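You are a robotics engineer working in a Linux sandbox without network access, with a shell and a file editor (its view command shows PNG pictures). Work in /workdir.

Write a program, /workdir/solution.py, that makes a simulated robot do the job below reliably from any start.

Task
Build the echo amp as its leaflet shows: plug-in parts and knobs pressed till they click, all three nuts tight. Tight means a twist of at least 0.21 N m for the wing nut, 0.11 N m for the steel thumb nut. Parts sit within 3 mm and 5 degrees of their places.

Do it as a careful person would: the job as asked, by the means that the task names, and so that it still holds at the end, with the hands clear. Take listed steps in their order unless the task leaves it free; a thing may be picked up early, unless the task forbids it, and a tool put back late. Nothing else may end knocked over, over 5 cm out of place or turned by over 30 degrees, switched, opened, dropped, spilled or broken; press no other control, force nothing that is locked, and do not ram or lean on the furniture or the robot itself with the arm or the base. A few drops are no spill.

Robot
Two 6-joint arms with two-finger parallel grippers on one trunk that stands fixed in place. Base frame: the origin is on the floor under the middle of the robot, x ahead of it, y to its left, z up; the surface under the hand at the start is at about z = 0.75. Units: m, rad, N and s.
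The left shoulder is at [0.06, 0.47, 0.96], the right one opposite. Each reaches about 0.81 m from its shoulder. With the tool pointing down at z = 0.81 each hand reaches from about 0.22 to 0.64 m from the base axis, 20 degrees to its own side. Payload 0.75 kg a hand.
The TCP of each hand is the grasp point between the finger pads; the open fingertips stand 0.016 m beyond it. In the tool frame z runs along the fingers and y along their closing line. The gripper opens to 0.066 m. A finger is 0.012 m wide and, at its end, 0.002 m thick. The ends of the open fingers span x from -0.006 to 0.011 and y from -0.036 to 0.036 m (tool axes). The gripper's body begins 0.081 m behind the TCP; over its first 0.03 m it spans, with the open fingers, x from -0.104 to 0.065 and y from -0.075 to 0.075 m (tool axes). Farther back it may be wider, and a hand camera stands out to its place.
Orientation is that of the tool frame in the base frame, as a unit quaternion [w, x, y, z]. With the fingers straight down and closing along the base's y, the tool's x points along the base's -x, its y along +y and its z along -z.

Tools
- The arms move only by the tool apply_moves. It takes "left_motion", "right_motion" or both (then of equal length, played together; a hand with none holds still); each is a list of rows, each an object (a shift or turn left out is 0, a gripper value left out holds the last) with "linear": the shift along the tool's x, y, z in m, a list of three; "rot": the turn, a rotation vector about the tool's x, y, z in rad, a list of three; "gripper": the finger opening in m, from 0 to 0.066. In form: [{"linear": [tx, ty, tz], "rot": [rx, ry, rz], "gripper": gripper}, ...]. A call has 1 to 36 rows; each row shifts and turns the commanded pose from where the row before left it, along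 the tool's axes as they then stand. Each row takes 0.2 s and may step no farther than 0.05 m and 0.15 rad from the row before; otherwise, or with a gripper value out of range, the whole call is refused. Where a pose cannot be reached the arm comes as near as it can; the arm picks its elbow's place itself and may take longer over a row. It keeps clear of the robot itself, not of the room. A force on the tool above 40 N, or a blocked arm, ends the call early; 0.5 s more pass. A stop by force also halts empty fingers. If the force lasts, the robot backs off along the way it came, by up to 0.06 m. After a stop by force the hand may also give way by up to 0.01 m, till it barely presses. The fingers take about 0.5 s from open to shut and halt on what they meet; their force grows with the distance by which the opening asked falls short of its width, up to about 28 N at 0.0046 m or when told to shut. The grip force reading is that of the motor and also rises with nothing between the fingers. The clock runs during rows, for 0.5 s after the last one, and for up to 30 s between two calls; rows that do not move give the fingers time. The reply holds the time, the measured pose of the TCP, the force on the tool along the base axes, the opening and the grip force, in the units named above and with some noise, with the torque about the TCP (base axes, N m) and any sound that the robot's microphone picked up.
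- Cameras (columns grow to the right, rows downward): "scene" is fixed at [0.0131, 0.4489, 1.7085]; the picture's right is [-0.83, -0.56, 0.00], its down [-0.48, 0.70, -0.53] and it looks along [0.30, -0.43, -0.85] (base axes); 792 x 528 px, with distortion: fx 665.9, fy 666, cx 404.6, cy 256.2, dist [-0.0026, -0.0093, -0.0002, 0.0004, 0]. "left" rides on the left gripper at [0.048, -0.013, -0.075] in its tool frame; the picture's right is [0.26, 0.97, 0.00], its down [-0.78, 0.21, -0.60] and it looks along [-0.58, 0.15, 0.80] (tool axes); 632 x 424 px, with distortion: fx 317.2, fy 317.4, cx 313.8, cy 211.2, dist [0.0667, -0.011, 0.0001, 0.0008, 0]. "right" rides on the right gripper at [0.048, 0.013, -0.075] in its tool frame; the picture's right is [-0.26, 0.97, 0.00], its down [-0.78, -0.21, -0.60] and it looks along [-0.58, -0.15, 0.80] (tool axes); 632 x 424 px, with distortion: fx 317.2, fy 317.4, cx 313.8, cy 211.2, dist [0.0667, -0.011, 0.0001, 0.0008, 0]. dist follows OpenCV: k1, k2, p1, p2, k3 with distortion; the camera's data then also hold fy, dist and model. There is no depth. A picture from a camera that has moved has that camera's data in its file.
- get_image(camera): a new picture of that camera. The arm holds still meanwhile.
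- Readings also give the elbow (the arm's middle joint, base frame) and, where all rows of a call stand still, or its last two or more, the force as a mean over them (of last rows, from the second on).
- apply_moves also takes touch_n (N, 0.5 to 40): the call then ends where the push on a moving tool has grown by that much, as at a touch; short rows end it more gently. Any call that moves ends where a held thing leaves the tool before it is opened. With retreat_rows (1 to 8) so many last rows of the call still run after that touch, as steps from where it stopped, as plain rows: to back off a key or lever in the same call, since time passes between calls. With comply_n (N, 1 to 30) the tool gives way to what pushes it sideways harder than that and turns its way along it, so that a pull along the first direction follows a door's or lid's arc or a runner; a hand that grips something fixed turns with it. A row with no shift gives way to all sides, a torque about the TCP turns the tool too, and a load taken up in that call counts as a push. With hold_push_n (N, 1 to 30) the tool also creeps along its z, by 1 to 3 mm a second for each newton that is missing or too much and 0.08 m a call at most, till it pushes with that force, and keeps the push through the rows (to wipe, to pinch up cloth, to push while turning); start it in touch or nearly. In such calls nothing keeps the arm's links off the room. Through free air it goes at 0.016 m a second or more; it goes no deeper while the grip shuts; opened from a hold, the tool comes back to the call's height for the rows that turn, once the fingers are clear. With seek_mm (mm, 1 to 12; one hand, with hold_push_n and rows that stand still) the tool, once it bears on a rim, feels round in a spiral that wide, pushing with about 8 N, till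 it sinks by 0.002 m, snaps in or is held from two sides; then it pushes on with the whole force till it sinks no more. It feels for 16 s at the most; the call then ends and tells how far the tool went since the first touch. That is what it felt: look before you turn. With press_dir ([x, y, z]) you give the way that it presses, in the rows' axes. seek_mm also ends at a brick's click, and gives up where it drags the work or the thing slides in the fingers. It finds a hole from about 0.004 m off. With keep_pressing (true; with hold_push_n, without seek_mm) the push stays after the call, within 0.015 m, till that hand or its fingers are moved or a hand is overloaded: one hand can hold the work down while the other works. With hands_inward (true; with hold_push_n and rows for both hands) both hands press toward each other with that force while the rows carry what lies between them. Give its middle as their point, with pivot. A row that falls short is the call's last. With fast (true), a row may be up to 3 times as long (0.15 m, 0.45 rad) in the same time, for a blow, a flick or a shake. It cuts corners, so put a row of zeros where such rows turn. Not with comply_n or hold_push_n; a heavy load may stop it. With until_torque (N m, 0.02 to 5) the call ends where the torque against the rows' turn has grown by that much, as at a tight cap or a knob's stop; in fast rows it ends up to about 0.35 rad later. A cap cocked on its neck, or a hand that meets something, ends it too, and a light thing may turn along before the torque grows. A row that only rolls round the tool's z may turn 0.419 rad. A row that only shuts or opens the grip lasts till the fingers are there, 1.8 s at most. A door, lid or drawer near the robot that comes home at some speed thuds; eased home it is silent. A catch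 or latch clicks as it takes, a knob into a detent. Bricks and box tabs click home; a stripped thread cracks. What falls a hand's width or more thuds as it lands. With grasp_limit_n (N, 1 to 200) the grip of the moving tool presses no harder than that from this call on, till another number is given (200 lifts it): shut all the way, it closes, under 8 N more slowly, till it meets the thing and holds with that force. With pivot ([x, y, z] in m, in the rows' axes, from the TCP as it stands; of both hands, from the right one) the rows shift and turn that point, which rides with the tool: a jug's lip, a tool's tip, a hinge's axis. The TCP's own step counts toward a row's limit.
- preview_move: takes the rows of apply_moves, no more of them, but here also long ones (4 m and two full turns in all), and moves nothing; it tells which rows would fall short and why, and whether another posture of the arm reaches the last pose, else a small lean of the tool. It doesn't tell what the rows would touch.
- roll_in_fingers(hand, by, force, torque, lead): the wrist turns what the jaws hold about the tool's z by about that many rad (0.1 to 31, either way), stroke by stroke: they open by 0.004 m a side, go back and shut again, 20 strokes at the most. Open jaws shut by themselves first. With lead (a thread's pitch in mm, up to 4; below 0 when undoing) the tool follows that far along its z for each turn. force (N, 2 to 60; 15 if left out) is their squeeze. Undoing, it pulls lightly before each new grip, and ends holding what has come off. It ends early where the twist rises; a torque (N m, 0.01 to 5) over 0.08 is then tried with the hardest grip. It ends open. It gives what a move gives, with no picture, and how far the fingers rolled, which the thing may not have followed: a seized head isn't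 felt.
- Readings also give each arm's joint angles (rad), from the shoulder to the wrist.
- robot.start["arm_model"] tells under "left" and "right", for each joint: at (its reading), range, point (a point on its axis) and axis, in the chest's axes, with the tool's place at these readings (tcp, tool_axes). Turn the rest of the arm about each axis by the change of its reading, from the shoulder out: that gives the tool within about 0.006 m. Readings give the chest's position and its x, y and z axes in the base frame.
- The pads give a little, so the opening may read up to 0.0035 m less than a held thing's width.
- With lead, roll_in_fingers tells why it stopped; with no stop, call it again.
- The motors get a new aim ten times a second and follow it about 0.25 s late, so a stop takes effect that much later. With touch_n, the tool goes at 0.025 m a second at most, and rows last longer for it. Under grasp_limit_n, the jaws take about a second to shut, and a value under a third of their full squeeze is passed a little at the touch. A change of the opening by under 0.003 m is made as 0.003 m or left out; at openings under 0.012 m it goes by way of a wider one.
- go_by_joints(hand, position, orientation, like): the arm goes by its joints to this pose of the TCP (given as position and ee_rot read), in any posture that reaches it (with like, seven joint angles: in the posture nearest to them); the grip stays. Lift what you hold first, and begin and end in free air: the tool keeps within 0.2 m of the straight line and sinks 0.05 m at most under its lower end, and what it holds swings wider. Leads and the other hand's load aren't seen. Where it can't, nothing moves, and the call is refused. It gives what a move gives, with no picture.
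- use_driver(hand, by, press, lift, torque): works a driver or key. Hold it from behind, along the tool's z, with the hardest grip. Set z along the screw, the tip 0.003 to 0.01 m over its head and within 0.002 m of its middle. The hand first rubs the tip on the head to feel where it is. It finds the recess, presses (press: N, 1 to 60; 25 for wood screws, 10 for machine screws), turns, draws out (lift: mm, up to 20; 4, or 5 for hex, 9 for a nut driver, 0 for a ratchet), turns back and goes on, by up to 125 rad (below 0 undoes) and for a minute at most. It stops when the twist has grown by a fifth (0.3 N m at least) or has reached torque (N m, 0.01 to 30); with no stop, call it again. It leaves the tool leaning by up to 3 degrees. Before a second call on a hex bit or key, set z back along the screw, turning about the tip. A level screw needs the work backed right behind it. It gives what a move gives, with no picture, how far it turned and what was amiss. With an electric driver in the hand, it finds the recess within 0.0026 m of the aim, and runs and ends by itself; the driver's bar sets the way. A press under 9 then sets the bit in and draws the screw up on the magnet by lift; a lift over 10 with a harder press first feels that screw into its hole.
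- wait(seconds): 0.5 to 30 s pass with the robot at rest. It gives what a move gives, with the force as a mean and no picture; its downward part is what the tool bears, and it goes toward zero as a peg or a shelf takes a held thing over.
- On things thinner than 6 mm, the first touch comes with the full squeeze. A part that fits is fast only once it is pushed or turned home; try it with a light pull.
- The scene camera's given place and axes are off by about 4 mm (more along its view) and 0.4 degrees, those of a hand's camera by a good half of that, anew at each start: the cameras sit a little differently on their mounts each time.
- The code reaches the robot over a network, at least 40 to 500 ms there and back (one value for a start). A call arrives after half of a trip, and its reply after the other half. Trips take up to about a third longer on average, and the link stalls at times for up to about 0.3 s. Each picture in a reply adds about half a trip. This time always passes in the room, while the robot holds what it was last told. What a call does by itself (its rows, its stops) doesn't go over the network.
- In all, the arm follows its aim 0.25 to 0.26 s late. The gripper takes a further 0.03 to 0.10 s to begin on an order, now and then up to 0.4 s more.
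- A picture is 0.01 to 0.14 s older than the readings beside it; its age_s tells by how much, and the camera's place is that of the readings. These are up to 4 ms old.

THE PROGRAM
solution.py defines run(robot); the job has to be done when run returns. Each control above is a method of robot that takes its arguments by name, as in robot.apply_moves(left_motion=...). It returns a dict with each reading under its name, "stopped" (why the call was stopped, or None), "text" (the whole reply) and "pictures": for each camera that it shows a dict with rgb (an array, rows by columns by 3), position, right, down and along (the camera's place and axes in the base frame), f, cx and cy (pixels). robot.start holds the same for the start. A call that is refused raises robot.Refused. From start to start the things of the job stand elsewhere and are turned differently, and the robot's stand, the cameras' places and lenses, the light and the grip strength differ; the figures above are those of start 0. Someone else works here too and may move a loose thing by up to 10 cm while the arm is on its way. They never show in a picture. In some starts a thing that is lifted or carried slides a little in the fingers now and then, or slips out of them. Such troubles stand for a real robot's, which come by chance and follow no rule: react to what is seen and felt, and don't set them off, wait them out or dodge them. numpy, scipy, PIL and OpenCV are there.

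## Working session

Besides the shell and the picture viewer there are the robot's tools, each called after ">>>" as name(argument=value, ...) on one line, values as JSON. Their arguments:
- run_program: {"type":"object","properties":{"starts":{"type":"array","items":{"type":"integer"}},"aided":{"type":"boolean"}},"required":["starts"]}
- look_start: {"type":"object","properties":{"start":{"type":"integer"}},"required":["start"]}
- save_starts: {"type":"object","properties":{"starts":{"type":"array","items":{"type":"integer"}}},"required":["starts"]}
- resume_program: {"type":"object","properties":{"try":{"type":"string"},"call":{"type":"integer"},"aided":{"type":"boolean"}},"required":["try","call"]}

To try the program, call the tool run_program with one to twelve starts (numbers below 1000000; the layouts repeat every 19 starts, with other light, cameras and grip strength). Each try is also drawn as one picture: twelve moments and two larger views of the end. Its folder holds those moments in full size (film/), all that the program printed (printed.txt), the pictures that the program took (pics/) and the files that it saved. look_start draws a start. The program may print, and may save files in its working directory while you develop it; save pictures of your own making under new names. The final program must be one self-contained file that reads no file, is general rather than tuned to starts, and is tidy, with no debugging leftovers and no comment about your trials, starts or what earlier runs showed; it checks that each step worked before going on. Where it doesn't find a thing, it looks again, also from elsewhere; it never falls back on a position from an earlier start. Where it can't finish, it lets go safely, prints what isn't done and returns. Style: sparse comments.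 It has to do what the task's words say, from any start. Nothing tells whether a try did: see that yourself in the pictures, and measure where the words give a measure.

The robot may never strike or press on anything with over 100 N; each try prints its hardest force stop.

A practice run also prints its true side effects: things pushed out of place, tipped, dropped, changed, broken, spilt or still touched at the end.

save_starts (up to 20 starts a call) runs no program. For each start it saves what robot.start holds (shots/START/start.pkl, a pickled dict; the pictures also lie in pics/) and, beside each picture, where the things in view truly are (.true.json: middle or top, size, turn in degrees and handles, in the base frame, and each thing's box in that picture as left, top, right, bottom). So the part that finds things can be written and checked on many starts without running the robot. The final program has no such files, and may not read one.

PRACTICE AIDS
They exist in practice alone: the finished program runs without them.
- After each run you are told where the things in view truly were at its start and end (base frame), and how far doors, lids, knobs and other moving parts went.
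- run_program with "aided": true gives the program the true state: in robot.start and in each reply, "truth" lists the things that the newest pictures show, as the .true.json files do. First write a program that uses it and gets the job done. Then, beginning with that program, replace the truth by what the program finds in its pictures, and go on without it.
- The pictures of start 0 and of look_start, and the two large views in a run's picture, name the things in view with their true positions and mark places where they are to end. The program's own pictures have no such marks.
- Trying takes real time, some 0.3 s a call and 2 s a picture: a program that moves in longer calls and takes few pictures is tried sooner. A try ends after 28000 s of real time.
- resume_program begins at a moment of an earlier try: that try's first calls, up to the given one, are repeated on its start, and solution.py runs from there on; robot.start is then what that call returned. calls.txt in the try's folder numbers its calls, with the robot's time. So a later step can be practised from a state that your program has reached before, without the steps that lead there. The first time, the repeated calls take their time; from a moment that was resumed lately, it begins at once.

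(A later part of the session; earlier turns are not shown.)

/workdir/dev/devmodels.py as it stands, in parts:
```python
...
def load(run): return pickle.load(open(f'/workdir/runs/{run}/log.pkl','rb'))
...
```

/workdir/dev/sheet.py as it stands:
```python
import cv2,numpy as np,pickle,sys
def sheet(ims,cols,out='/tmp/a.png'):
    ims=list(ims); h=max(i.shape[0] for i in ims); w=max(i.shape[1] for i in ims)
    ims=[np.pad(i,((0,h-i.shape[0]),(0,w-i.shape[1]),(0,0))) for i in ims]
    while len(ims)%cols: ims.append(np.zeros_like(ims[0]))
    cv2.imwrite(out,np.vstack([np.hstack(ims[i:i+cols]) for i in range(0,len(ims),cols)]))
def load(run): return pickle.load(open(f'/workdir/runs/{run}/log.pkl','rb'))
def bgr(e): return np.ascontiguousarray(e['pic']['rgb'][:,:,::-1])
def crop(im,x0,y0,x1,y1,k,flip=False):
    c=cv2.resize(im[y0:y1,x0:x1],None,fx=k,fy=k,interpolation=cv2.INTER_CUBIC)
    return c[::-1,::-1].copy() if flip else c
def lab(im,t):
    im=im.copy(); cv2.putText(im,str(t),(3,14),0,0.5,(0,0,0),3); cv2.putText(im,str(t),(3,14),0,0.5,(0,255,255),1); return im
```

```bash
cd /workdir; cat dev/src/p5_arm.py dev/src/p6_room.py
```

```text
# ---------------------------------------------------------------- the arms

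UPPER_ARM = np.array([59.55, 0.0, 300.0])
FOREARM, HAND_LENGTH = 300.0, 199.7
LOWEST = np.array([-3.0, -1.7, 0.0, -3.0, 0.25, -3.0])
HIGHEST = np.array([3.0, 1.2, 3.05, 3.0, 2.17, 3.0])
STRETCH = norm(UPPER_ARM) + FOREARM
WOBBLE = spread(0.25, 0.06)
# How far an aim must move before a joint turns back, in rad.
PLAY = np.array([5, 22, 10, 5, 8, 4]) * 1e-3
STIFFNESS = np.array([43, 265, 106, 10.4, 37, 10.4]) * 1e3


def chain(q):
    """Tool poses from the shoulder for joint angles (..., 6), with the joints' points and axes."""
    waist = about(Z, q[..., 0])
    fore = waist @ about(Y, q[..., 1] + q[..., 2])
    rolled = fore @ about(Z, q[..., 3])
    hand = rolled @ about(Y, q[..., 4]) @ about(Z, q[..., 5])
    elbow = waist @ about(Y, q[..., 1]) @ UPPER_ARM
    wrist = elbow + FOREARM * fore[..., Z]
    points = np.stack([0 * elbow, 0 * elbow, elbow, wrist, wrist, wrist], -2)
    axes = np.stack([waist[..., Z], waist[..., Y], waist[..., Y], fore[..., Z], rolled[..., Y], hand[..., Z]], -2)
    return pose(wrist + HAND_LENGTH * hand[..., Z], hand), points, axes


def joints_for(T):
    """Joint angles for tool poses from the shoulder, and the reach to spare (below 0: out of reach)."""
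    wrist = T[..., :3, 3] - HAND_LENGTH * T[..., :3, Z]
    upper, bend = norm(UPPER_ARM), np.arctan2(UPPER_ARM[X], UPPER_ARM[Z])
    elbow = np.arccos(np.clip((norm(wrist) ** 2 - upper ** 2 - FOREARM ** 2) / (2 * upper * FOREARM), -1, 1))
    waist = np.arctan2(wrist[..., Y], wrist[..., X])
    shoulder = np.arctan2(norm(wrist[..., :2]), wrist[..., Z]) - bend
    shoulder = shoulder - np.arctan2(FOREARM * np.sin(elbow), upper + FOREARM * np.cos(elbow))
    M = np.swapaxes(about(Z, waist) @ about(Y, shoulder + elbow + bend), -1, -2) @ T[..., :3, :3]
    q = np.stack([waist, shoulder, elbow + bend, np.arctan2(M[..., 1, 2], M[..., 0, 2]),
                  np.arccos(np.clip(M[..., 2, 2], -1, 1)), np.arctan2(M[..., 2, 1], -M[..., 2, 0])], -1)
    return q, np.minimum(STRETCH - norm(wrist), 200 * np.minimum(q - LOWEST, HIGHEST - q).min(-1))


def camera_pose(picture):
    u, _, vt = np.linalg.svd(np.array([picture[k] for k in ("right", "down", "along")], float).T)
    return pose(1000 * np.array(picture["position"], float), u @ vt)


class Arm(Frame):
    """An arm as the frame of its tool. Its state: joint offsets, joint sag and what those leave unexplained."""

    def __init__(self, robot, kalman, name):
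        self.robot, self.kalman, self.name, self.parent = robot, kalman, name, None
        start = robot.start
        model, chest = start["arm_model"][name], 1000 * np.array(start["chest position"])
        self.shoulder = 1000 * np.array(model["point"][1]) + chest.round()
        self.signs = np.array([-1, 1, 1, -1, 1, -1]) if name == "left" else np.ones(6)
        self.state = np.zeros(18)
        sag = np.array([0, 0.08, 0.2, 0.5, 0.5, 0]) * DEG
        self.slot = kalman.add(self, block_diag(np.eye(6) * (1.5 * DEG) ** 2, np.diag(sag ** 2), WOBBLE))
        self.load, self.held, self.opening = 0.0, None, 66.0
        self.read, self.q, self.heading = None, None, np.zeros(6)
        self.take_in(start)
        self.read = pose(1000 * np.array(model["tcp"]) + chest.round(), Rotation.from_matrix(
            np.array(model["tool_axes"]).T).as_matrix())
        self.mount = inverse(self.read) @ camera_pose(start["pictures"][name])
        self.aim = self.exact_joints()
        self.camera = Frame(kalman, self, self.mount, spread(2.5, 0.25))
        self.refresh()

    def take_in(self, reply):
        w, x, y, z = reply[f"{self.name}_ee_rot"]
        self.reply = reply
        self.q = np.array(reply[f"{self.name}_joint angles"])[[0, 1, 3, 4, 5, 6]] * self.signs
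        self.gap = 1000 * reply[f"{self.name}_finger_gap"]
        self.force = np.array(reply[f"{self.name}_contact_force"])
        self.moved_to(pose(1000 * np.array(reply[f"{self.name}_position"]), Rotation.from_quat([x, y, z, w]).as_matrix()))

    def moved_to(self, read):
        if self.read is not None:
            step = twist_between(self.read, read)
            self.forget(norm(step[:3]) / 150 + norm(step[3:]) / 1.5)
        self.read = read
        self.refresh()

    def forget(self, amount):
        kept, last = np.exp(-amount), slice(self.slot.stop - 6, self.slot.stop)
        self.state[12:] *= kept
        self.kalman.cov[last] *= kept
        self.kalman.cov[:, last] *= kept
        self.kalman.cov[last, last] += (1 - kept ** 2) * WOBBLE

    def torques(self, q):
        T, points, axes = chain(q)
        masses = [(points[2], 9, 2), (points[3], 6, 3), (apply(T, (-20, 0, -85)), 6, 6), (T[:3, 3], self.load, 6)]
        return sum(weight / 1000 * (axes * np.cross(at - points, -UP)).sum(1) * (np.arange(6) < carriers)
                   for at, weight, carriers in masses)

    def bend(self, q):
        return self.state[:6] + self.state[6:12] * self.torques(q)

    def twists(self, q):
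        T, points, axes = chain(q)
        return np.c_[np.cross(axes, T[:3, 3] - points), axes].T

    def refresh(self):
        unread = inverse(chain(self.q)[0]) @ shifted(self.read, -self.shoulder)
        self.local = nudged(shifted(chain(self.q + self.bend(self.q))[0] @ unread, self.shoulder), self.state[12:])

    def jacobian(self):
        J, twists = np.zeros((6, len(self.kalman.cov))), self.twists(self.q + self.bend(self.q))
        J[:, self.slot] = np.c_[twists, twists * self.torques(self.q), np.eye(6)]
        return J

    def correct(self, step):
        self.state += step
        self.refresh()

    def exact_joints(self):
        """The joint readings, made finer by the pose reading."""
        weight = np.r_[np.full(3, 1 / 0.04), np.full(3, 1 / 6e-4)]
        J = self.twists(self.q) * weight[:, None]
        miss = twist_between(shifted(chain(self.q)[0], self.shoulder), self.read) * weight
        return self.q + np.linalg.solve(J.T @ J + np.eye(6) / 3e-4 ** 2, J.T @ miss)

    def spare_reach(self, T):
        return joints_for(shifted(T, -self.shoulder))[1]

    def joints(self, T):
        """The joint readings at which the tool truly has this pose."""
        q = joints_for(shifted(nudged(T, -self.state[12:]), -self.shoulder))[0]
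        return q - self.bend(q)

    def call(self, control, **arguments):
        before = self.q
        reply = getattr(self.robot, control)(**arguments)
        self.take_in(reply)
        self.heading = np.where(np.abs(self.q - before) > 1.5e-3, np.sign(self.q - before), self.heading)
        if reply["stopped"]:
            self.aim = self.exact_joints()
        return reply

    def follow(self, path, opening=None, **options):
        """Plays joint aims as rows, one after another. Returns the last reply."""
        aims = [self.aim]
        for q in path:
            fine = chain(np.linspace(aims[-1], q, 21))[0]
            shift, swing = norm(np.diff(fine[:, :3, 3], axis=0)), norm(np.diff(fine[:, :3, :3], axis=0)).max(1)
            count = int(max(20 * shift.max() / 46, 20 * swing.max() / 0.12, np.abs(q - aims[-1]).max() / 0.14)) + 1
            aims += list(np.linspace(aims[-1], q, count + 1)[1:])
        poses = chain(np.array(aims))[0]
        steps = [inverse(a) @ b for a, b in zip(poses, poses[1:])]
        self.opening = self.opening if opening is None else opening
        rows = [{"linear": (s[:3, 3] / 1000).tolist(), "rot": turn_vector(s[:3, :3]).tolist(),
                 "gripper": self.opening / 1000} for s in steps]
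        for first in range(0, len(rows), 36):
            self.aim = aims[min(first + 36, len(rows))]
            reply = self.call("apply_moves", **{f"{self.name}_motion": rows[first:first + 36]}, **options)
            if reply["stopped"]:
                break
        return reply

    def grip(self, opening, **options):
        return self.follow([self.aim], opening, **options)

    def line(self, A, B, pace=25.0):
        """Joint angles along a straight way from one true pose to another."""
        step = twist_between(A, B)
        count = int(max(norm(step[:3]) / pace, norm(step[3:]) / 0.1)) + 1
        return [self.joints(nudged(A, step * (k + 1) / count)) for k in range(count)]

    def glide(self, T, pace=25.0, opening=None, **options):
        """Moves straight to T; each joint is led by as much as it trails when it goes that way."""
        path, now = np.array(self.line(self.T, T, pace)), self.exact_joints()
        way = np.where(np.abs(path - now) > 1e-3, np.sign(path - now), self.heading)
        return self.follow(path + self.aim - now + PLAY * (way - self.heading) / 2, opening, **options)

    def push(self, force, point=PINCH, rows=4):
        """Leads the joints so that this point of the tool pushes straight down, then takes the lead back."""
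        wrench = np.r_[-force * UP, np.cross(self.T[:3, :3] @ point, -force * UP)]
        lead = self.twists(self.q).T @ wrench / STIFFNESS
        return self.follow(np.linspace(self.aim, self.aim + lead, rows + 1)[1:])

    def picture(self):
        picture = self.robot.get_image(camera=self.name)["pictures"][self.name]
        self.moved_to(camera_pose(picture) @ inverse(self.mount))
        return picture


# ---------------------------------------------------------------- room to move

def skin(near, far, pace):
    """Points on the sides of a frustum between two rectangles (z, x from, x to, y from, y to)."""
    points = []
    for z, x0, x1, y0, y1 in np.linspace(near, far, int(abs(far[0] - near[0]) / pace) + 2):
        points += [(x, y, z) for x in np.linspace(x0, x1, int((x1 - x0) / pace) + 2) for y in (y0, y1)]
        points += [(x, y, z) for y in np.linspace(y0, y1, int((y1 - y0) / pace) + 2)[1:-1] for x in (x0, x1)]
    return np.array(points)


def block(x0, x1, y0, y1, z0, z1, pace=11):
    axes = [np.linspace(a, b, int((b - a) / pace) + 2) for a, b in ((x0, x1), (y0, y1))]
    return np.r_[[(x, y, z1) for x in axes[0] for y in axes[1]], skin((z0, x0, x1, y0, y1), (z1, x0, x1, y0, y1), 22)]


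TIP_POINTS = skin((16, -3, 9, 0, 2.3), (-15, -13, 16, 0, 15.5), 3.5)
SHANK_POINTS = np.r_[skin(FINGER[1], FINGER[2], 7), skin(FINGER[2], FINGER[3], 12)]
BODY_POINTS = np.r_[block(-20, 32, -75, 75, -110, -78), block(40, 66, -27, 27, -95, -68),
                    block(-104, -60, -22, 22, -135, -88), block(-40, 40, -40, 40, -230, -110, 40)]
TIGHT, EASY, WIDE = (1, 3, 7), (4, 8, 14), (14, 14, 22)


class Room:
    """A height map of the table and what stands on it, also grown sideways by some margins."""

    CORNER, SIZE = np.array([100, -900]), (850, 1700)

    def __init__(self, ground, bodies):
        self.maps = {0: ground.copy()}
        for shape, T in bodies:
            for low, high, tube in zip(shape.lows, shape.highs, shape.tubes):
                corners = np.array(list(itertools.product(*zip(low, high))))
                if tube[2] < 1e3:
                    rim = tube[:2] + tube[2] * about(Z, np.arange(12) * np.pi / 6)[:, :2, X]
                    corners = np.array([(*p, z) for p in rim for z in (low[Z], high[Z])])
                self.stamp(self.maps[0], apply(T, corners))
        grown = self.maps[0]
        for margin in range(1, max(WIDE) + 1):
            grown = cv2.dilate(grown, cv2.getStructuringElement(cv2.MORPH_CROSS if margin % 2 == 0 else cv2.MORPH_RECT, (3, 3)))
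            if margin in TIGHT + EASY + WIDE:
                self.maps[margin] = grown

    @classmethod
    def stamp(cls, heights, points):
        cells = np.clip((points[:, :2] - cls.CORNER).round().astype(np.int32), 0, np.array(cls.SIZE) - 1)
        low, high = cells.min(0), cells.max(0) + 1
        mask = np.zeros(high - low, np.uint8)
        cv2.fillConvexPoly(mask, cv2.convexHull(np.ascontiguousarray((cells - low)[:, ::-1])), 1)
        patch = heights[low[0]:high[0], low[1]:high[1]]
        np.maximum(patch, mask * np.float32(points[:, Z].max()), out=patch)

    def heights(self, points, margin=0):
        i, j = (np.clip((points[..., k] - self.CORNER[k] + 0.5).astype(np.int32), 0, self.SIZE[k] - 1) for k in (0, 1))
        return self.maps[margin][i, j]

    def above(self, poses, points, margin):
        """For each pose, how far the lowest of its points stays above the map."""
        poses = poses.astype(np.float32)
        placed = points.astype(np.float32) @ np.swapaxes(poses[:, :3, :3], 1, 2) + poses[:, None, :3, 3]
        return (placed[..., Z] - self.heights(placed, margin)).min(1)

    def clearance(self, poses, opening, margins):
        """For each tool pose, how far the hand could still sink."""
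        least = self.above(poses, BODY_POINTS, margins[2]) - margins[2]
        for points, margin, spare in ((TIP_POINTS, margins[0], -1.5), (SHANK_POINTS, margins[1], margins[1])):
            points = points + (0, opening / 2, 0)
            least = np.minimum(least, self.above(poses, np.r_[points, points * (1, -1, 1)], margin) - spare)
        return least


def opening_for(width, slack):
    return min(66.0, width + 2 * slack)


def grasp_costs(room, arm, poses, width, lean_cost):
    """How awkward each tool pose is for this arm; infinite where it is out of reach or room."""
    shape, poses = poses.shape[:-2], poses.reshape(-1, 4, 4)
    lean = np.pi - tilt_of(poses)
    spare = np.minimum(arm.spare_reach(poses), arm.spare_reach(raised(poses, 40)) + 2)
    cost = lean_cost * (lean / (16 * DEG)) ** 2 + 2 * np.maximum(1 - spare / 50, 0) ** 2
    cost[(spare < 14) | (lean > 56 * DEG) | (np.abs(poses[:, Z, Y]) > 0.15)] = np.inf
    open_ones = np.nonzero(np.isfinite(cost))[0]
    for slack, margins, fine in ((7, EASY, 1.0), (4, EASY, 2.0), (3, TIGHT, np.inf)):
        if len(open_ones):
            open_ones = open_ones[room.clearance(poses[open_ones], opening_for(width, slack), margins) < 0]
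            cost[open_ones] += fine
    return cost.reshape(shape)


def hoisted(arm, T, height, drawn_in):
    """T lifted to a height and drawn toward the shoulder as far as the reach asks, or farther."""
    T = raised(T, max(height - T[Z, 3], 0))
    wrist = apply(T, (0, 0, -HAND_LENGTH)) - arm.shoulder
    most = np.sqrt(max((STRETCH - 15) ** 2 - wrist[Z] ** 2, 1)) - drawn_in
    return shifted(T, -np.r_[unit(wrist[:2]), 0] * max(norm(wrist[:2]) - most, 0))


def route(room, arm, goal, opening, cargo):
    """Joint angles that lead to the goal over everything; cargo holds points of what the hand carries."""
    start, best = arm.T, (-np.inf, None)
    for height, drawn_in in itertools.product((0, 850, 890, 930, 980, 1040), (0, 120)):
        A, B = hoisted(arm, start, height, drawn_in), hoisted(arm, goal, height, drawn_in)
        if min(arm.spare_reach(A), arm.spare_reach(B)) < -10:
            continue
        a, b = arm.joints(A), arm.joints(B)
        path = arm.line(start, A) + list(np.linspace(a, b, int(np.abs(b - a).max() / 0.04) + 2)) + arm.line(B, goal)
        poses = shifted(chain(np.array(path) + arm.bend(a))[0], arm.shoulder)
        away = np.minimum(*(np.maximum(norm((poses - end)[:, :2, 3]), 100 * norm((poses - end)[:, :3, :3]).max(1))
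                            for end in (start, goal)))
        spare = np.inf
        for chosen, margins, rise in ((away > 20, WIDE, 22), ((away > 6) & (away <= 20), EASY, 8)):
            if chosen.any():
                spare = min(spare, room.clearance(poses[chosen], opening, margins).min() - rise)
                if len(cargo):
                    spare = min(spare, room.above(poses[chosen], cargo, margins[1]).min() - rise)
        if spare > best[0]:
            best = spare, (arm.line(start, A, 40) if A is not start else []) + [a, b] + arm.line(B, goal, 40)
        if spare > 0:
            break
    if best[0] < -15:
        raise Failed("no free way for the arm")
    return best[1]
```

```bash
cd /workdir; cat dev/src/p8_work.py dev/devkit.py dev/build.py dev/e2.py dev/e4.py
```

```text
# ---------------------------------------------------------------- handling things

LYING = np.diag(np.r_[1, 1, 0.3, 0.6 * DEG, 0.6 * DEG, 3 * DEG] ** 2)
FINGERS = {side: finger_shape(side, 0) for side in (-1, 1)}
FINGER_COVERS = {side: finger_shape(side, 1.0) for side in (-1, 1)}


class Thing(Frame):
    def __init__(self, kalman, kind, T, cov):
        super().__init__(kalman, None, T, cov)
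        self.kind, self.shape, self.name = kind, kind.shape, kind.name

    @property
    def middle(self):
        return apply(self.T, self.shape.middle)


class Bench:
    """The table with its things, and the arms' skills on it."""

    def __init__(self, robot):
        self.robot, self.kalman, self.things = robot, Filter(), []
        self.arms = [Arm(robot, self.kalman, name) for name in HANDS]
        self.ground = np.zeros(Room.SIZE, np.float32)
        Room.stamp(self.ground, np.array([(x, y, TABLE_Z) for x in (220, 950) for y in (-900, 800)]))

    def other(self, arm):
        return self.arms[arm is self.arms[0]]

    def add(self, kind, T, cov):
        self.things.append(Thing(self.kalman, kind, T, cov))
        return self.things[-1]

    def all_of(self, kind):
        return [thing for thing in self.things if thing.kind is kind]

    def room(self, without=()):
        return Room(self.ground, [(t.shape, t.T) for t in self.things if t not in without and t.parent not in self.arms])

    def view(self, arm, picture=None):
        picture = picture or arm.picture()
        tool = inverse(arm.camera.local)
        own = [(FINGER_COVERS[side], tool @ pose((0, side * arm.gap / 2, 0))) for side in (-1, 1)]
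        return View(picture, arm.camera.T, own)

    def fit(self, view, arm, frame, shape, T, others):
        H = frame.against(arm.camera, T[:3, 3])
        cov = self.kalman.doubt(H)
        J = view.jacobian(apply(T, shape.middle)[None], T[:3, 3])[0]
        reach = min(3 * np.sqrt(np.linalg.eigvalsh(J @ cov @ J.T).max()), 45)
        return H, view.track(shape, T, cov, others, reach if reach > 4 else 0)

    def accept(self, view, arm, H, T, fit, floor):
        soften = np.linalg.inv(np.eye(6) + fit.info @ floor)
        self.kalman.update(H, soften @ fit.info, soften @ (fit.info @ twist_between(T, fit.T) + fit.pull))
        view.camera = arm.camera.T

    def measure(self, view, arm, thing, least=0.55):
        """Fits a known thing to the picture and, if it matches, learns from that."""
        if not view.shows(thing.middle, thing.shape.radius):
            return False
        T, others = thing.T, [(t.shape, t.T) for t in self.things if t is not thing]
        H, fit = self.fit(view, arm, thing, thing.shape, T, others)
        thing.fit = fit
        if fit.share < least or fit.count < 15:
            return False
        self.accept(view, arm, H, T, fit, spread(0.12, 0.15 / thing.shape.radius / DEG))
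        return True

    def measure_fingers(self, arm, picture=None):
        view = self.view(arm, picture)
        view.own = []
        for side in (-1, 1):
            T = arm.T @ pose((0, side * arm.gap / 2, 0))
            H, fit = self.fit(view, arm, arm, FINGERS[side], T, [])
            if fit.share > 0.6:
                self.accept(view, arm, H, T, fit, spread(0.3, 0.3))

    def look(self, arm, *things):
        """Takes a picture and measures these things in it. Returns those that were seen."""
        view = self.view(arm)
        return [thing for thing in things if self.measure(view, arm, thing)]

    def travel(self, arm, goal, opening=None, without=()):
        cargo = np.zeros((0, 3))
        if arm.held:
            points = arm.held.shape.edges[:, :3]
            cargo = apply(arm.held.local, points[::len(points) // 150 + 1])
        path = route(self.room(without), arm, goal, max(arm.gap, opening or 0), cargo)
        if arm.follow(path + [path[-1]], opening)["stopped"]:
            raise Failed("the arm was stopped on its way")

    def park(self, arm):
        side = np.sign(arm.shoulder[Y])
        self.travel(arm, pose((330, side * 480, 980), about(Z, -side * 0.3) @ DOWN))


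    def bring(self, arm, goal, sideways, upright=1.0, tries=4, point=PINCH):
        """Corrects the tool's pose till this point of it is near enough to where it should be."""
        for _ in range(tries):
            arm.glide(goal)
            miss = apply(arm.T, point) - apply(goal, point)
            if norm(miss[:2]) < sideways and abs(miss[Z]) < upright:
                return True
        return False

    def take(self, arm, thing, grip, width, slack=6):
        self.travel(arm, raised(thing.T @ grip, 45), opening_for(width, slack))
        self.look(arm, thing)
        self.bring(arm, raised(thing.T @ grip, 14), 1.2, 3)
        self.bring(arm, thing.T @ grip, 1.2, 1.0)
        arm.grip(0)
        thing.attach(arm)
        arm.held, arm.load = thing, thing.kind.weight

    def let_go(self, arm, parent, slack=4):
        thing, arm.held, arm.load = arm.held, None, 0.0
        thing.attach(parent)
        arm.grip(opening_for(arm.gap, slack))
        arm.glide(raised(arm.T, 35))
        return thing


import pickle,os,json,time,glob,io
import core
from core import *
np.set_printoptions(precision=2,suppress=True,linewidth=170)
KINDS={k.name:k for k in vars(core).values() if isinstance(k,Kind)}
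ALIAS={'amplifier chassis':'chassis','amplifier hood':'hood','steel thumb nut':'thumb nut','flat fuse':'fuse','blue player module':'blue module','red radio module':'red module'}
def kind_of(n):
    n=ALIAS.get(n,n)
    return KINDS.get(n) or (KNOB if 'knob' in n else None)
def truth_pose(t):
    k=kind_of(t['name']);R=about(Z,t['yaw']*DEG)
    if t['tilt']>45: R=R@about(X,np.pi/2)
    return pose(np.array(t['centre'])*1000-R@k.shape.middle,R)
def from_truth(b,truth):
    for t in truth:
        k=kind_of(t['name'])
        if k is None: print('unknown',t['name']);continue
        T=truth_pose(t)
        if abs(T[2,3]-750)<2.5: T[2,3]=750
        b.add(k,T,np.diag(np.r_[1,1,.3,.3*DEG,.3*DEG,1*DEG]**2))
    Room.stamp(b.ground,np.array([(x,y,1100) for x in (590,700) for y in (-250,350)]))
NV=[0]
def snap(b,view,arm,tag=''):
    os.makedirs('views',exist_ok=True)
    pickle.dump(dict(tag=tag,hand=arm.name,pic=view.picture,camera=view.camera,tool=arm.T,gap=arm.gap,time=arm.reply['time'],
        things=[(t.name,t.T,getattr(t.parent,'name',None)) for t in b.things]),open(f'views/{NV[0]:03d}.pkl','wb'));NV[0]+=1
_vi=View.__init__
def vi(self,picture,*a,**k): _vi(self,picture,*a,**k);self.picture=picture
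View.__init__=vi
def look(self,arm,*things):
    view=self.view(arm);seen=[]
    txt=''
    for t in things:
        before=inverse(arm.camera.T)@t.T;t.fit=None
        ok=self.measure(view,arm,t)
        d=twist_between(arm.camera.T@before,t.T)
        if t.fit: txt+=f" | {t.name} {'ok' if ok else 'NO'} {t.fit.share:.2f}/{t.fit.count} d={d[:3].round(1)} {norm(d[3:])/DEG:.1f}"
        if ok: seen.append(t)
    print(f'  v{NV[0]} {arm.name[0]}'+txt);snap(self,view,arm)
    return seen
Bench.look=look
class P(pickle.Pickler):
    def persistent_id(s,o):
        if o is s.robot: return 'robot'
        if isinstance(o,Kind): return 'K'+o.name
        if isinstance(o,Shape):
            for k in KINDS.values():
                if k.shape is o: return 'S'+k.name
class U(pickle.Unpickler):
    def persistent_load(s,p): return s.robot if p=='robot' else KINDS[p[1:]] if p[0]=='K' else KINDS[p[1:]].shape
def save(b,name):
    for t in b.things: t.fit=None
    with open(name+'.state','wb') as f: p=P(f);p.robot=b.robot;p.dump(b)
    print('SAVED',name,'call',b.robot.calls,'t',max(a.reply['time'] for a in b.arms))
def restore(robot,path):
    with open(path,'rb') as f: u=U(f);u.robot=robot;return u.load()
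class Counting:
    def __init__(s,robot,calls=0): s._r=robot;s.calls=calls;s.start=robot.start;s.Refused=robot.Refused;s.verbose=False;s.truth=None
    def __getattr__(s,n):
        f=getattr(s._r,n)
        def g(**k):
            s.calls+=1;r=f(**k)
            if r.get('truth'): s.truth=r['truth']
            extra=[l for l in r['text'].split('\n') if l and not l.startswith(('time','left_','right_','chest','truth','stops so far','stopped in','left joints allow','right joints allow'))] if n!='get_image' else []
            if r.get('stopped') or extra: print(f'    #{s.calls} {n} t={r.get("time")} stop={r.get("stopped")}',extra)
            return r
        return g
def st(arm,goal=None,tag=''):
    s=f'  {tag} t={arm.reply["time"]} p={arm.place.round(1)} gap={arm.gap:.1f} gf={arm.reply[arm.name+"_gripper_force"]} F={arm.force} tq={arm.reply[arm.name+"_torque"]} lag={((arm.aim-arm.exact_joints())*1e3).round(0)}'
    if goal is not None: e=twist_between(goal,arm.T);s+=f' err={e[:3].round(1)} {(e[3:]/DEG).round(1)}'
    print(s)
def best_grasp(b,thing,goals=(),arms=None,only=None):
    k=thing.kind;room=b.room([thing]);out=[]
    for arm in arms or b.arms:
        for g,(G,w) in enumerate(zip(k.grips,k.widths)):
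            if only and not only(g): continue
            c=grasp_costs(room,arm,thing.T@k.turns@G,w,.3);tot=c.min();pl=None
            for T in goals:
                d=grasp_costs(room,arm,T@k.turns@G,w,1.);tot+=d.min();pl=d.argmin()
            out.append((tot,arm,k.turns[c.argmin()]@G,w,pl))
    return min(out,key=lambda o:o[0])

_call=Arm.call
def call(self,control,**k):
    r=_call(self,control,**k)
    with open('joints.log','ab') as f: pickle.dump(dict(hand=self.name,control=control,aim=self.aim.copy(),q=self.exact_joints(),F=self.force,tq=np.array(r[self.name+'_torque']),stop=r['stopped'],t=r['time'],T=self.T,held=getattr(self.held,'name',None),gap=self.gap),f)
    return r
Arm.call=call
def resume(robot,run,name,calls):
    robot=Counting(robot,calls);b=restore(robot,glob.glob(f'/workdir/runs/{run:03d}_*/{name}.state')[0]);return robot,b
def one(b,k,i=0): return b.all_of(k)[i]
def rel(thing,site,tag=''):
    L=inverse(site)@thing.T;print(f'  {tag} rel {L[:3,3].round(2)} rot {(turn_vector(L[:3,:3])/DEG).round(1)}')
def fetch(b,thing,site,arms=None,only=None,loose=spread(1,2)):
    c,arm,G,w,pl=best_grasp(b,thing,[site],arms,only);print('FETCH',thing.name,round(c,2),arm.name,w,'lean',round(180-tilt_of(thing.T@G)/DEG))
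    if b.other(arm).place[1]*np.sign(b.other(arm).shoulder[1])<400: b.park(b.other(arm))
    b.take(arm,thing,G,w);st(arm,tag='shut');thing.loosen(loose);b.look(arm,thing)
    arm.glide(raised(arm.T,40));thing.loosen(loose);b.look(arm,thing);print('  in hand',thing.local[:3,3],'vs',inverse(G)[:3,3])
    k=thing.kind;room=b.room([thing])
    S=k.turns[grasp_costs(room,arm,site@k.turns@G,w,1.).argmin()]
    return arm,S
def lower(b,arm,base,local,entry,tol=.4,past=2):
    thing=arm.held;goal=lambda h:raised(base.T@local@inverse(thing.local),h)
    b.travel(arm,goal(entry+18));b.look(arm,base,thing)
    arm.glide(goal(entry+4));b.look(arm,base,thing)
    ok=b.bring(arm,goal(entry+3),tol,1.5,8,thing.local[:3,3]);rel(thing,base.T@local,f'over {ok}')
    arm.glide(goal(-past),3);rel(thing,base.T@local,'down');st(arm)
    thing.loosen(spread(.5,1));b.look(arm,base,thing);rel(thing,base.T@local,'seen')
import sys,glob
src=''.join(open(f).read() for f in sorted(glob.glob('/workdir/dev/src/p*.py')))
open('/workdir/dev/core.py','w').write(src)
if len(sys.argv)>1:
    src='import sys\nsys.path.insert(0,"/workdir/dev")\nfrom devkit import *\n'+open('/workdir/dev/'+sys.argv[1]).read()
open('/workdir/solution.py','w').write(src.rstrip()+'\n')
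def run(robot):
    robot,b=resume(robot,11,'cal',20);L,R=b.arms
    ch=one(b,CHASSIS)
    c,arm,G,w,_=best_grasp(b,ch,[shifted(ch.T,(-58,0,0))],[R])
    b.take(arm,ch,G,w);goal=shifted(arm.T,(-58,0,0))
    for i in range(4): arm.glide(goal,6);st(arm,goal)
    arm.follow([arm.exact_joints()]);b.let_go(arm,None,8)
    T=ch.T;ch.reset(None,pose((T[0,3],T[1,3],751),about(Z,yaw_of(T))),np.diag(np.r_[2,2,1,.1*DEG,.1*DEG,2*DEG]**2));b.look(arm,ch);print(ch.place)
    save(b,'dragged')
    for k,z,entry in((RING,2,44),(DISC,28,18)):
        t=one(b,k);local=pose((*POST,z))
        arm,S=fetch(b,t,ch.T@local);lower(b,arm,ch,local@S,entry)
        b.let_go(arm,ch);t.loosen(spread(1,1));b.look(arm,ch,t);rel(t,ch.T@local@S,'left')
        save(b,k.name.split()[-1])
    t=one(b,WING);local=pose((*POST,37))
    arm,S=fetch(b,t,ch.T@local,only=lambda g:g==0);lower(b,arm,ch,local@S,9)
    save(b,'wing_on')
def gbj(a,q,like=False):
    T=shifted(chain(q)[0],a.shoulder);x,y,z,w=Rotation.from_matrix(T[:3,:3]).as_quat();a.aim=q.copy()
    k=dict(like=np.insert(q*a.signs,2,0).tolist()) if like else {}
    return a.call('go_by_joints',hand=a.name,position=list(T[:3,3]/1000),orientation=[w,x,y,z],**k)
def run(robot):
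    robot=Counting(robot);b=Bench(robot);L,a=b.arms
    b.park(L);b.travel(a,pose((370,-60,900),DOWN));e=np.eye(6)
    T=pose((350,-60,830),DOWN);q=a.joints(T);up=a.joints(raised(T,25));rad=unit((T[:3,3]-a.shoulder)*(1,1,0));B=np.array([rad,np.cross(UP,rad),UP])
    r=gbj(a,up);print(r['text'][-300:])
    def seq(name,n,f):
        t0=a.reply['time'];out=[];P=[]
        for i in range(n): f(i);out.append((a.aim-a.exact_joints())*1e3);P.append(B@(a.place-T[:3,3]))
        print(name,'dt',round((a.reply['time']-t0)/n,2),'lag',np.mean(out,0).round(1),'sd',np.std(out,0).round(1),'pos',np.mean(P,0).round(1),'sd',np.std(P,0).round(2))
        return np.array(out)
    seq('gbj down',14,lambda i:(gbj(a,up),gbj(a,q)))
    seq('gbj like down',14,lambda i:(gbj(a,up,1),gbj(a,q,1)))
    seq('gbj same',6,lambda i:gbj(a,q,1))
    seq('rows down',14,lambda i:(a.follow([up]),a.follow([q])))
    seq('gbj shoulder',14,lambda i:(gbj(a,q-.05*e[1],1),gbj(a,q,1)))
    seq('gbj all',14,lambda i:(gbj(a,q-np.array([.015,.05,.03,.03,.03,.03]),1),gbj(a,q,1)))
    print(seq('gbj pitch',14,lambda i:(gbj(a,q-.02*e[4]-.02*e[3],1),gbj(a,q,1))).T.round(1))
    t=a.reply['time'];gbj(a,a.joints(raised(T,100)),1);print(a.reply['time']-t)
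    t=a.reply['time'];gbj(a,a.joints(pose((330,-400,950),about(Z,2)@DOWN)),1);print(a.reply['time']-t,(a.aim-a.exact_joints())*1e3)
```

```bash
cd /workdir; cat dev/show.py dev/around.py dev/top.py; ls runs/012_start0 runs/015_start0; cat runs/015_start0/printed.txt | head -60; python3 - <<'E'
import json
d=json.load(open('shots/0/pics/'+sorted(__import__('os').listdir('shots/0/pics'))[-1]))
print(type(d)); 
print(json.dumps(d)[:2500])
E
ls shots/0/pics
```

```text
import sys;sys.path.insert(0,'/workdir/dev')
from devkit import *
from sheet import sheet,lab
def run_dir(n): return sorted(glob.glob(f'/workdir/runs/{int(n):03d}_*'))[0] if str(n).isdigit() else glob.glob(f'/workdir/runs/{n}*')[0]
def load_view(run,i):
    e=pickle.load(open(f'{run_dir(run)}/views/{i:03d}.pkl','rb'))
    tool=inverse(e['camera'])@e['tool']
    v=View(e['pic'],e['camera'],[(FINGER_COVERS[s],tool@pose((0,s*e['gap']/2,0))) for s in(-1,1)])
    return e,v
def overlay(e,v,k=1.,box=None,dots=True):
    im=cv2.resize(np.clip(v.image,0,255).astype(np.uint8)[:,:,::-1],None,fx=k,fy=k,interpolation=cv2.INTER_CUBIC).copy()
    bodies=[(KINDS[n].shape,T) for n,T,_ in e['things']]
    if dots:
        for i,(s,T) in enumerate(bodies):
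            if not v.shows(apply(T,s.middle),s.radius): continue
            l,t,sure=v.edges(s,T,bodies[:i]+bodies[i+1:],3000)
            if len(l):
                for p in v.project(apply(T,l)): cv2.circle(im,tuple(((p+.5)*k-.5).round().astype(int)),1 if k>2.9 else 0,(255,0,255),-1)
        for s in(-1,1):
            for p in v.project(apply(e['tool']@pose((0,s*e['gap']/2,0)),FINGERS[s].edges[:,:3])): cv2.circle(im,tuple(((p+.5)*k-.5).round().astype(int)),0,(255,255,0),-1)
    if box is not None: im=im[int(box[1]*k):int(box[3]*k),int(box[0]*k):int(box[2]*k)]
    return im[::-1,::-1].copy()
if __name__=='__main__':
    a=sys.argv[1:];run=a[0];mode=a[1];ids=[int(x) for x in a[2:]]
    k,box,cols={'f':(.78,None,3),'F':(1.18,None,2),'c':(2,(190,30,440,250),3),'C':(3,(190,30,440,250),2),'s':(1.5,(190,30,440,250),4)}[mode[0]]
    sheet([lab(overlay(*load_view(run,i),k,box,'n' not in mode),i) for i in ids],cols)
import sys;sys.path.insert(0,'/workdir/dev')
from show import *
def around(run,i,name,r=60,k=4,dots=True,j=0):
    e,v=load_view(run,i);T=[T for n,T,_ in e['things'] if n==name][j];u=v.project(apply(T,KINDS[name].shape.middle)).astype(int)
    x0=np.clip(u[0]-r,0,632-2*r);y0=np.clip(u[1]-r,0,424-2*r)
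    return lab(overlay(e,v,k,(x0,y0,x0+2*r,y0+2*r),dots),f'{run}/{i}')
if __name__=='__main__':
    sheet([around(12,9,'clamp disc',80,3),around(12,10,'clamp disc',80,3),around(12,2,'ring transformer',80,3),around(12,8,'ring transformer',80,3),around(12,17,'wing nut',60,4),around(12,20,'wing nut',60,4)],3)
import sys,json,pickle,glob
sys.path.insert(0,'/workdir/dev')
from devmodels import *
from sheet import *
def truth(n):
    return json.load(open(f'/workdir/shots/{n}/pics/000_scene.true.json'))['things']
def top(n,k=0.55):
    s=pickle.load(open(f'/workdir/shots/{n}/start.pkl','rb'))
    p=s['pictures']['scene'];v=View(p,campose(p))
    ys=np.arange(640,-700,-1/k);xs=np.arange(800,200,-1/k)
    P=np.stack([*np.meshgrid(xs,ys,indexing='ij'),np.full((len(xs),len(ys)),752)],-1)
    im=sample(v.image,v.project(P)).astype(np.uint8)[:,:,::-1].copy()
    f=lambda x,y:(int((640-y)*k),int((800-x)*k))
    for t in truth(n):
        c=np.array(t['centre'])*1000;w,d,h=np.array(t['size'])*1000;R=rot_z(t['yaw']*DEG)
        pts=np.array([f(*(c+R@[i*w/2,j*d/2,0])[:2]) for i,j in((-1,-1),(1,-1),(1,1),(-1,1))])
        cv2.polylines(im,[pts],True,(0,0,255) if 'chassis' in t['name'] else (255,0,255),1)
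    for y in(470,-470): cv2.circle(im,f(60,y),int(585*k),(0,160,0),1)
    return lab(im,n)
if __name__=='__main__': sheet([top(int(n)) for n in sys.argv[1:]],2)
runs/012_start0:
calls.txt
disc.state
dragged.state
film
film.png
joints.log
pics
printed.txt
solution.py
transformer.state
views
wing_on.state

runs/015_start0:
calls.txt
film
film.png
joints.log
pics
printed.txt
solution.py
.2, 3.7]
right_torque: [-0.17, 0.09, 0.0]
right_finger_gap: 0.066
right_gripper_force: 0.1
right_joint angles: [0.953, 0.634, 0.0, 1.326, 0.002, 1.192, 0.948]
right_elbow: [0.1912, -0.286, 1.166]
chest position: [-0.0001, -0.0001, 0.96]
chest axes: [[1.0, 0.0, 0.0], [0.0, 1.0, 0.0], [0.0, 0.0, 1.0]]
gbj down dt 1.86 lag [ 1.1 -6.7  3.7 -1.7 -7.6  6.1] sd [0.2 1.1 1.3 0.2 0.7 0. ] pos [-1.2 -0.3 -2.4] sd [0.24 0.1  0.3 ]
gbj like down dt 1.86 lag [ 1.  -6.4  2.5 -1.9 -6.8  5.8] sd [0.2 0.9 1.5 0.1 0.9 0.1] pos [-1.4 -0.2 -2.5] sd [0.27 0.1  0.22]
gbj same dt 0.87 lag [ 0.9 -7.7 -1.4 -1.9 -4.2  5.7] sd [0.1 0.3 0.5 0.1 0.2 0. ] pos [-2.3 -0.1 -4.2] sd [0.14 0.04 0.26]
rows down dt 1.71 lag [ 2.3 -7.   1.3 -2.  -5.   5.1] sd [2.  5.6 8.4 0.1 4.  2.3] pos [-1.5 -0.8 -3.2] sd [1.45 1.01 1.13]
gbj shoulder dt 1.85 lag [ 0.8 -4.7 -6.3 -1.3  0.1  0.8] sd [0.3 1.4 0.6 1.  2.  2. ] pos [-2.7 -0.2 -4. ] sd [0.62 0.2  0.7 ]
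gbj all dt 1.84 lag [ 1.9 -5.8  1.5  2.3  2.7  4.3] sd [1.1 1.6 2.6 2.1 2.9 3.6] pos [ 0.3 -1.4 -2.5] sd [0.37 0.25 0.3 ]
gbj pitch dt 1.76 lag [  0.9 -11.2  -5.1   3.    3.    0.1] sd [0.7 0.8 1.9 2.6 3.4 2.6] pos [-2.6 -1.  -7. ] sd [0.72 0.59 0.83]
[[  1.8   2.    2.    2.3   0.7   0.3   0.1   0.7   0.2   0.5   0.4   0.8   0.7   0.4]
 [-10.3 -10.  -10.  -10.1 -10.6 -11.  -11.3 -11.6 -11.6 -11.6 -11.7 -11.6 -12.3 -12.7]
 [  1.   -3.3  -4.8  -5.4  -5.1  -5.1  -5.2  -6.3  -6.1  -6.5  -6.1  -6.5  -6.3  -6. ]
 [  4.5   3.2   1.7   0.4   6.9   1.7   1.8   6.9  -0.2   7.    2.1   5.3  -1.5   1.9]
 [ -2.6   6.2   2.6  -2.6   1.4   6.4   1.6   2.4   2.6   1.2   1.4   6.3   6.5   9.3]
 [ -1.1  -0.9   2.    4.2  -3.1  -1.1  -1.2  -1.1  -0.2  -1.2   0.   -3.    6.4   2.1]]
1.200000000000017
2.799999999999983 [ -6.31 -21.67   4.     1.39  -4.75  -8.7 ]
<class 'dict'>
{"time_s": 0.0, "things": [{"name": "amplifier chassis", "centre": [0.466, -0.03, 0.786], "size": [0.207, 0.139, 0.072], "yaw": -88.0, "tilt": 0, "foot_top_z": [0.75, 0.822], "box": [279, 193, 413, 278]}, {"name": "ring transformer", "centre": [0.346, 0.15, 0.763], "size": [0.056, 0.056, 0.026], "yaw": -51.0, "tilt": 0, "foot_top_z": [0.75, 0.776]}, {"name": "clamp disc", "centre": [0.307, -0.032, 0.754], "size": [0.046, 0.046, 0.009], "yaw": -39.0, "tilt": 0, "foot_top_z": [0.75, 0.759], "box": [410, 262, 438, 286]}, {"name": "main board", "centre": [0.513, -0.228, 0.764], "size": [0.116, 0.056, 0.007], "yaw": -90.0, "tilt": 0, "foot_top_z": [0.761, 0.768], "box": [384, 117, 421, 165]}, {"name": "tone board", "centre": [0.512, -0.314, 0.772], "size": [0.152, 0.026, 0.045], "yaw": 0.0, "tilt": 0, "foot_top_z": [0.75, 0.795], "box": [381, 89, 453, 139]}, {"name": "amplifier hood", "centre": [0.488, 0.214, 0.795], "size":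 [0.205, 0.137, 0.091], "yaw": 89.0, "tilt": 0, "foot_top_z": [0.75, 0.841], "handles": [[0.482, 0.214, 0.834]], "box": [154, 245, 306, 404]}, {"name": "wing nut", "centre": [0.394, 0.392, 0.757], "size": [0.032, 0.013, 0.013], "yaw": -120.0, "tilt": 0, "foot_top_z": [0.75, 0.763], "box": [196, 448, 220, 461]}, {"name": "capacitor", "centre": [0.454, -0.504, 0.758], "size": [0.016, 0.016, 0.026], "yaw": 93.0, "tilt": 90, "foot_top_z": [0.75, 0.766], "box": [486, 65, 500, 77]}, {"name": "capacitor", "centre": [0.373, -0.202, 0.758], "size": [0.016, 0.016, 0.026], "yaw": 28.0, "tilt": 90, "foot_top_z": [0.75, 0.766], "box": [440, 178, 453, 195]}, {"name": "heat sink", "centre": [0.578, -0.266, 0.757], "size": [0.04, 0.014, 0.032], "yaw": -21.0, "tilt": 90, "foot_top_z": [0.75, 0.764], "box": [363, 105, 388, 126]}, {"name": "relay", "centre": [0.313, -0.348, 0.758], "size": [0.015, 0.019, 0.017], "yaw": 6.0, "tilt": 0, "foot_top_z": [0.75, 0.767], "box": [511, 142, 522, 157]}, {"name": "blue player module", "centre": [0.311, -0.207, 0.769], "size": [0.007, 0.026, 0.031], "yaw": -108.0, "tilt": 0, "foot_top_z": [0.754, 0.785], "box": [472, 186, 484, 207]}, {"name": "red radio module", "centre": [0.297, -0.25, 0.769], "size": [0.007, 0.026, 0.031], "yaw": -108.0, "tilt": 0, "foot_top_z": [0.754, 0.785], "box": [490, 174, 504, 195]}, {"name": "flat fuse", "centre": [0.597, -0.384, 0.753], "size": [0.019, 0.005, 0.017], "yaw": 28.0, "tilt": 90, "foot_top_z": [0.75, 0.755], "box": [396, 75, 406, 83]}, {"name": "steel thumb nut", "centre": [0.325, -0
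000_left.json
000_left.png
000_left.true.json
000_right.json
000_right.png
000_right.true.json
000_scene.json
000_scene.png
000_scene.true.json
```

View /workdir/start0/pics/000_scene.png

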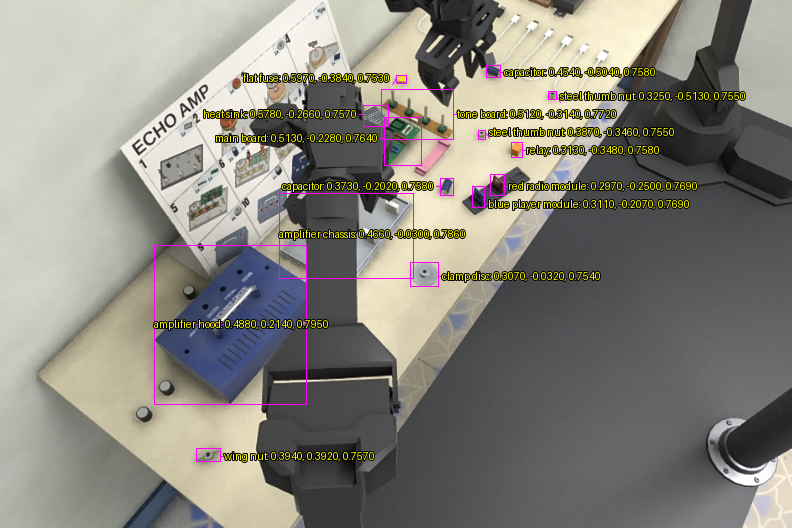

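```bash
cd /workdir; cat dev/sheet.py; cat runs/012_start0/printed.txt | cut -c1-200 | head -70; python3 dev/show.py 12 F 5 8
```

```text
import cv2,numpy as np,pickle,sys
def sheet(ims,cols,out='/tmp/a.png'):
    ims=list(ims); h=max(i.shape[0] for i in ims); w=max(i.shape[1] for i in ims)
    ims=[np.pad(i,((0,h-i.shape[0]),(0,w-i.shape[1]),(0,0))) for i in ims]
    while len(ims)%cols: ims.append(np.zeros_like(ims[0]))
    cv2.imwrite(out,np.vstack([np.hstack(ims[i:i+cols]) for i in range(0,len(ims),cols)]))
def load(run): return pickle.load(open(f'/workdir/runs/{run}/log.pkl','rb'))
def bgr(e): return np.ascontiguousarray(e['pic']['rgb'][:,:,::-1])
def crop(im,x0,y0,x1,y1,k,flip=False):
    c=cv2.resize(im[y0:y1,x0:x1],None,fx=k,fy=k,interpolation=cv2.INTER_CUBIC)
    return c[::-1,::-1].copy() if flip else c
def lab(im,t):
    im=im.copy(); cv2.putText(im,str(t),(3,14),0,0.5,(0,0,0),3); cv2.putText(im,str(t),(3,14),0,0.5,(0,255,255),1); return im
  v0 r | chassis ok 0.93/450 d=[-1.5 -0.8 -1.5] 0.5
   t=45.5 p=[380.5 -42.  785.9] gap=23.9 gf=27.9 F=[15.6 13.7 -0.6] tq=[-0.15, 0.0, -0.01] lag=[ 34. -33.  19.  11.  -8.  -2.] err=[17.6 -9.9  0.4] [-0.1 -0.3 -1.7]
   t=47.0 p=[368.2 -38.2 786.2] gap=23.9 gf=28.3 F=[14.2 12.4  0.1] tq=[-0.28, 0.06, -0.15] lag=[ 48. -23.   1.  17.   5. -12.] err=[ 5.2 -6.1  0.7] [ 0.2 -0.2 -1.5]
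   t=48.1 p=[356.6 -30.2 786.2] gap=23.9 gf=27.9 F=[ -6.2 -17.8   1.1] tq=[0.15, -0.32, -0.21] lag=[ 38.  -1.  -5.  12.  -3. -25.] err=[-6.3  1.9  0.6] [-0.5  0.5 -0.1]
   t=49.1 p=[357.  -29.6 786.2] gap=23.9 gf=28.0 F=[-3.2 -6.6  7.2] tq=[-0.16, 0.33, -0.32] lag=[ 22.  -2.   9.   6. -24. -32.] err=[-5.9  2.6  0.7] [-0.5  0.3  0.1]
  v1 r | chassis ok 0.87/428 d=[ 1.4 -0.1  0.6] 1.2
[403.6  -28.17 751.49]
SAVED dragged call 36 t 52.1
FETCH ring transformer 0.19 left 56 lean 0
  v2 l | ring transformer ok 0.66/46 d=[-0.2 -0.2  0. ] 0.1
  shut t=71.7 p=[342.7 147.8 773.2] gap=55.5 gf=28.5 F=[-4.3  6.   3.7] tq=[-0.04, -0.08, -0.04] lag=[-2.  3.  2.  2. -1. -5.]
  v3 l | ring transformer NO 0.47/35 d=[0. 0. 0.] 0.0
  v4 l | ring transformer NO 0.52/36 d=[0. 0. 0.] 0.0
  in hand [ 3.8  0.6 23.2] vs [ 3.  0. 24.]
  v5 l | chassis ok 0.93/303 d=[ 0.7 -0.1  0.6] 0.1 | ring transformer ok 0.61/42 d=[ 1.1  0.2 -1.3] 0.6
  v6 l | chassis ok 0.92/345 d=[0.1 0.  0. ] 0.0 | ring transformer ok 0.64/45 d=[-0.  -0.  -0.1] 0.2
  over False rel [-0.24 -0.68 45.92] rot [-0.1  0.2  0. ]
  down rel [0.44 0.18 1.31] rot [-0.3 -0.3  0.2]
   t=89.7 p=[428.6  36.2 779.7] gap=55.5 gf=28.6 F=[-7.6  7.1  2.7] tq=[0.34, 0.15, 0.0] lag=[  3.  -7.  19.  -6. -17.   3.]
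  v7 l | chassis ok 0.91/448 d=[ 0.2  0.6 -0.1] 0.1 | ring transformer ok 0.56/37 d=[-0.1 -0.  -0.1] 0.9
  seen rel [0.01 0.47 0.86] rot [-0.6 -0.7  0.8]
  v8 l | chassis ok 0.92/514 d=[-0.1 -0.1 -0. ] 0.0 | ring transformer ok 0.72/54 d=[-0.7 -0.3  1.8] 3.2
  left rel [0.55 0.01 2.72] rot [ 2.6 -0.3  0.7]
SAVED transformer call 67 t 92.9
FETCH clamp disc 0.25 left 15 lean 0
  v9 l | clamp disc ok 0.69/87 d=[ 1.6  1.2 -1.8] 0.2
  shut t=104.1 p=[306.3 -29.3 769.7] gap=14.6 gf=28.0 F=[  6.7 -10.1  -0.3] tq=[-0.06, -0.13, -0.02] lag=[ -3. -33.  16. -11.  -6.   1.]
  v10 l | clamp disc NO 0.37/38 d=[ 0.  0. -0.] 0.0
  v11 l | clamp disc NO 0.45/50 d=[ 0. -0.  0.] 0.0
  in hand [ 2.32  0.2  20.35] vs [ 3.   0.  18.5]
  v12 l | chassis ok 0.96/310 d=[ 0.1 -0.4  0.1] 0.0 | clamp disc NO 0.54/59 d=[ 0.  0. -0.] 0.0
  v13 l | chassis ok 0.91/231 d=[0.1 0.1 0. ] 0.0 | clamp disc NO 0.47/53 d=[ 0. -0.  0.] 0.0
  over False rel [-0.   -0.54 21.27] rot [ 0.1  0.1 -0.5]
  down rel [16.35  1.75 10.24] rot [ 1.4 -2.4  0.1]
   t=127.9 p=[433.9  21.3 811.2] gap=14.6 gf=27.8 F=[ 1.2 -5.9 17.7] tq=[0.28, 0.15, 0.0] lag=[26. 30. 44.  7. -6. -5.]
  v14 l | chassis ok 0.88/238 d=[0.1 0.1 0.1] 0.0 | clamp disc ok 0.61/60 d=[ 0.4  1.7 -2.6] 4.5
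  seen rel [14.69  2.59  7.39] rot [-1.7  0.7  0.2]
  v15 l | chassis ok 0.92/255 d=[-0.2 -0.2 -0. ] 0.0 | clamp disc NO 0.18/24 d=[ 0. -0.  0.] 0.0
  left rel [14.62  2.65  7.38] rot [-1.7  0.7  0.2]
SAVED disc call 99 t 130.4
FETCH wing nut inf left 32 lean 0
  v16 l | wing nut ok 0.91/116 d=[ 0.3 -0.9 -0.1] 0.2
  shut t=145.0 p=[397.7 389.2 769.6] gap=31.0 gf=28.3 F=[ 0.8 -0.6  3.4] tq=[0.09, 0.06, -0.03] lag=[  4.   5.  10.  27.  -3. -22.]
  v17 l | wing nut ok 0.91/121 d=[ 0.7 -0.  -0.4] 1.5
  v18 l | wing nut ok 0.95/124 d=[ 0.3 -0.1 -0.5] 0.6
  in hand [ 3.19  0.32 20.4 ] vs [ 3.  0. 19.]
  v19 l | chassis ok 0.92/258 d=[-0.2 -0.8 -0.1] 0.1 | wing nut ok 0.94/124 d=[-0. -0. -0.] 0.8
  v20 l | chassis ok 0.88/204 d=[-0.   0.2 -0.1] 0.1 | wing nut ok 0.94/114 d=[-0. -0. -0.] 0.2
  over False rel [-16.75  25.24  22.37] rot [ 1.5 -0.4  2.5]
  down rel [-3.89  8.98  9.77] rot [ 0.7 -0.4  0.5]
   t=162.9 p=[444.2  38.3 820.1] gap=31.0 gf=27.4 F=[-4.5  8.9 11.6] tq=[0.21, 0.13, 0.0] lag=[-19.  10.  34.  -6. -21.  -9.]
  v21 l | chassis ok 0.69/135 d=[ 1.  -0.3  0.5] 0.1 | wing nut ok 0.94/119 d=[-0.1 -0.   0.2] 0.7
  seen rel [-4.13  7.9   9.39] rot [ 0.  -0.4  0.5]
SAVED wing_on call 125 t 162.9
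```

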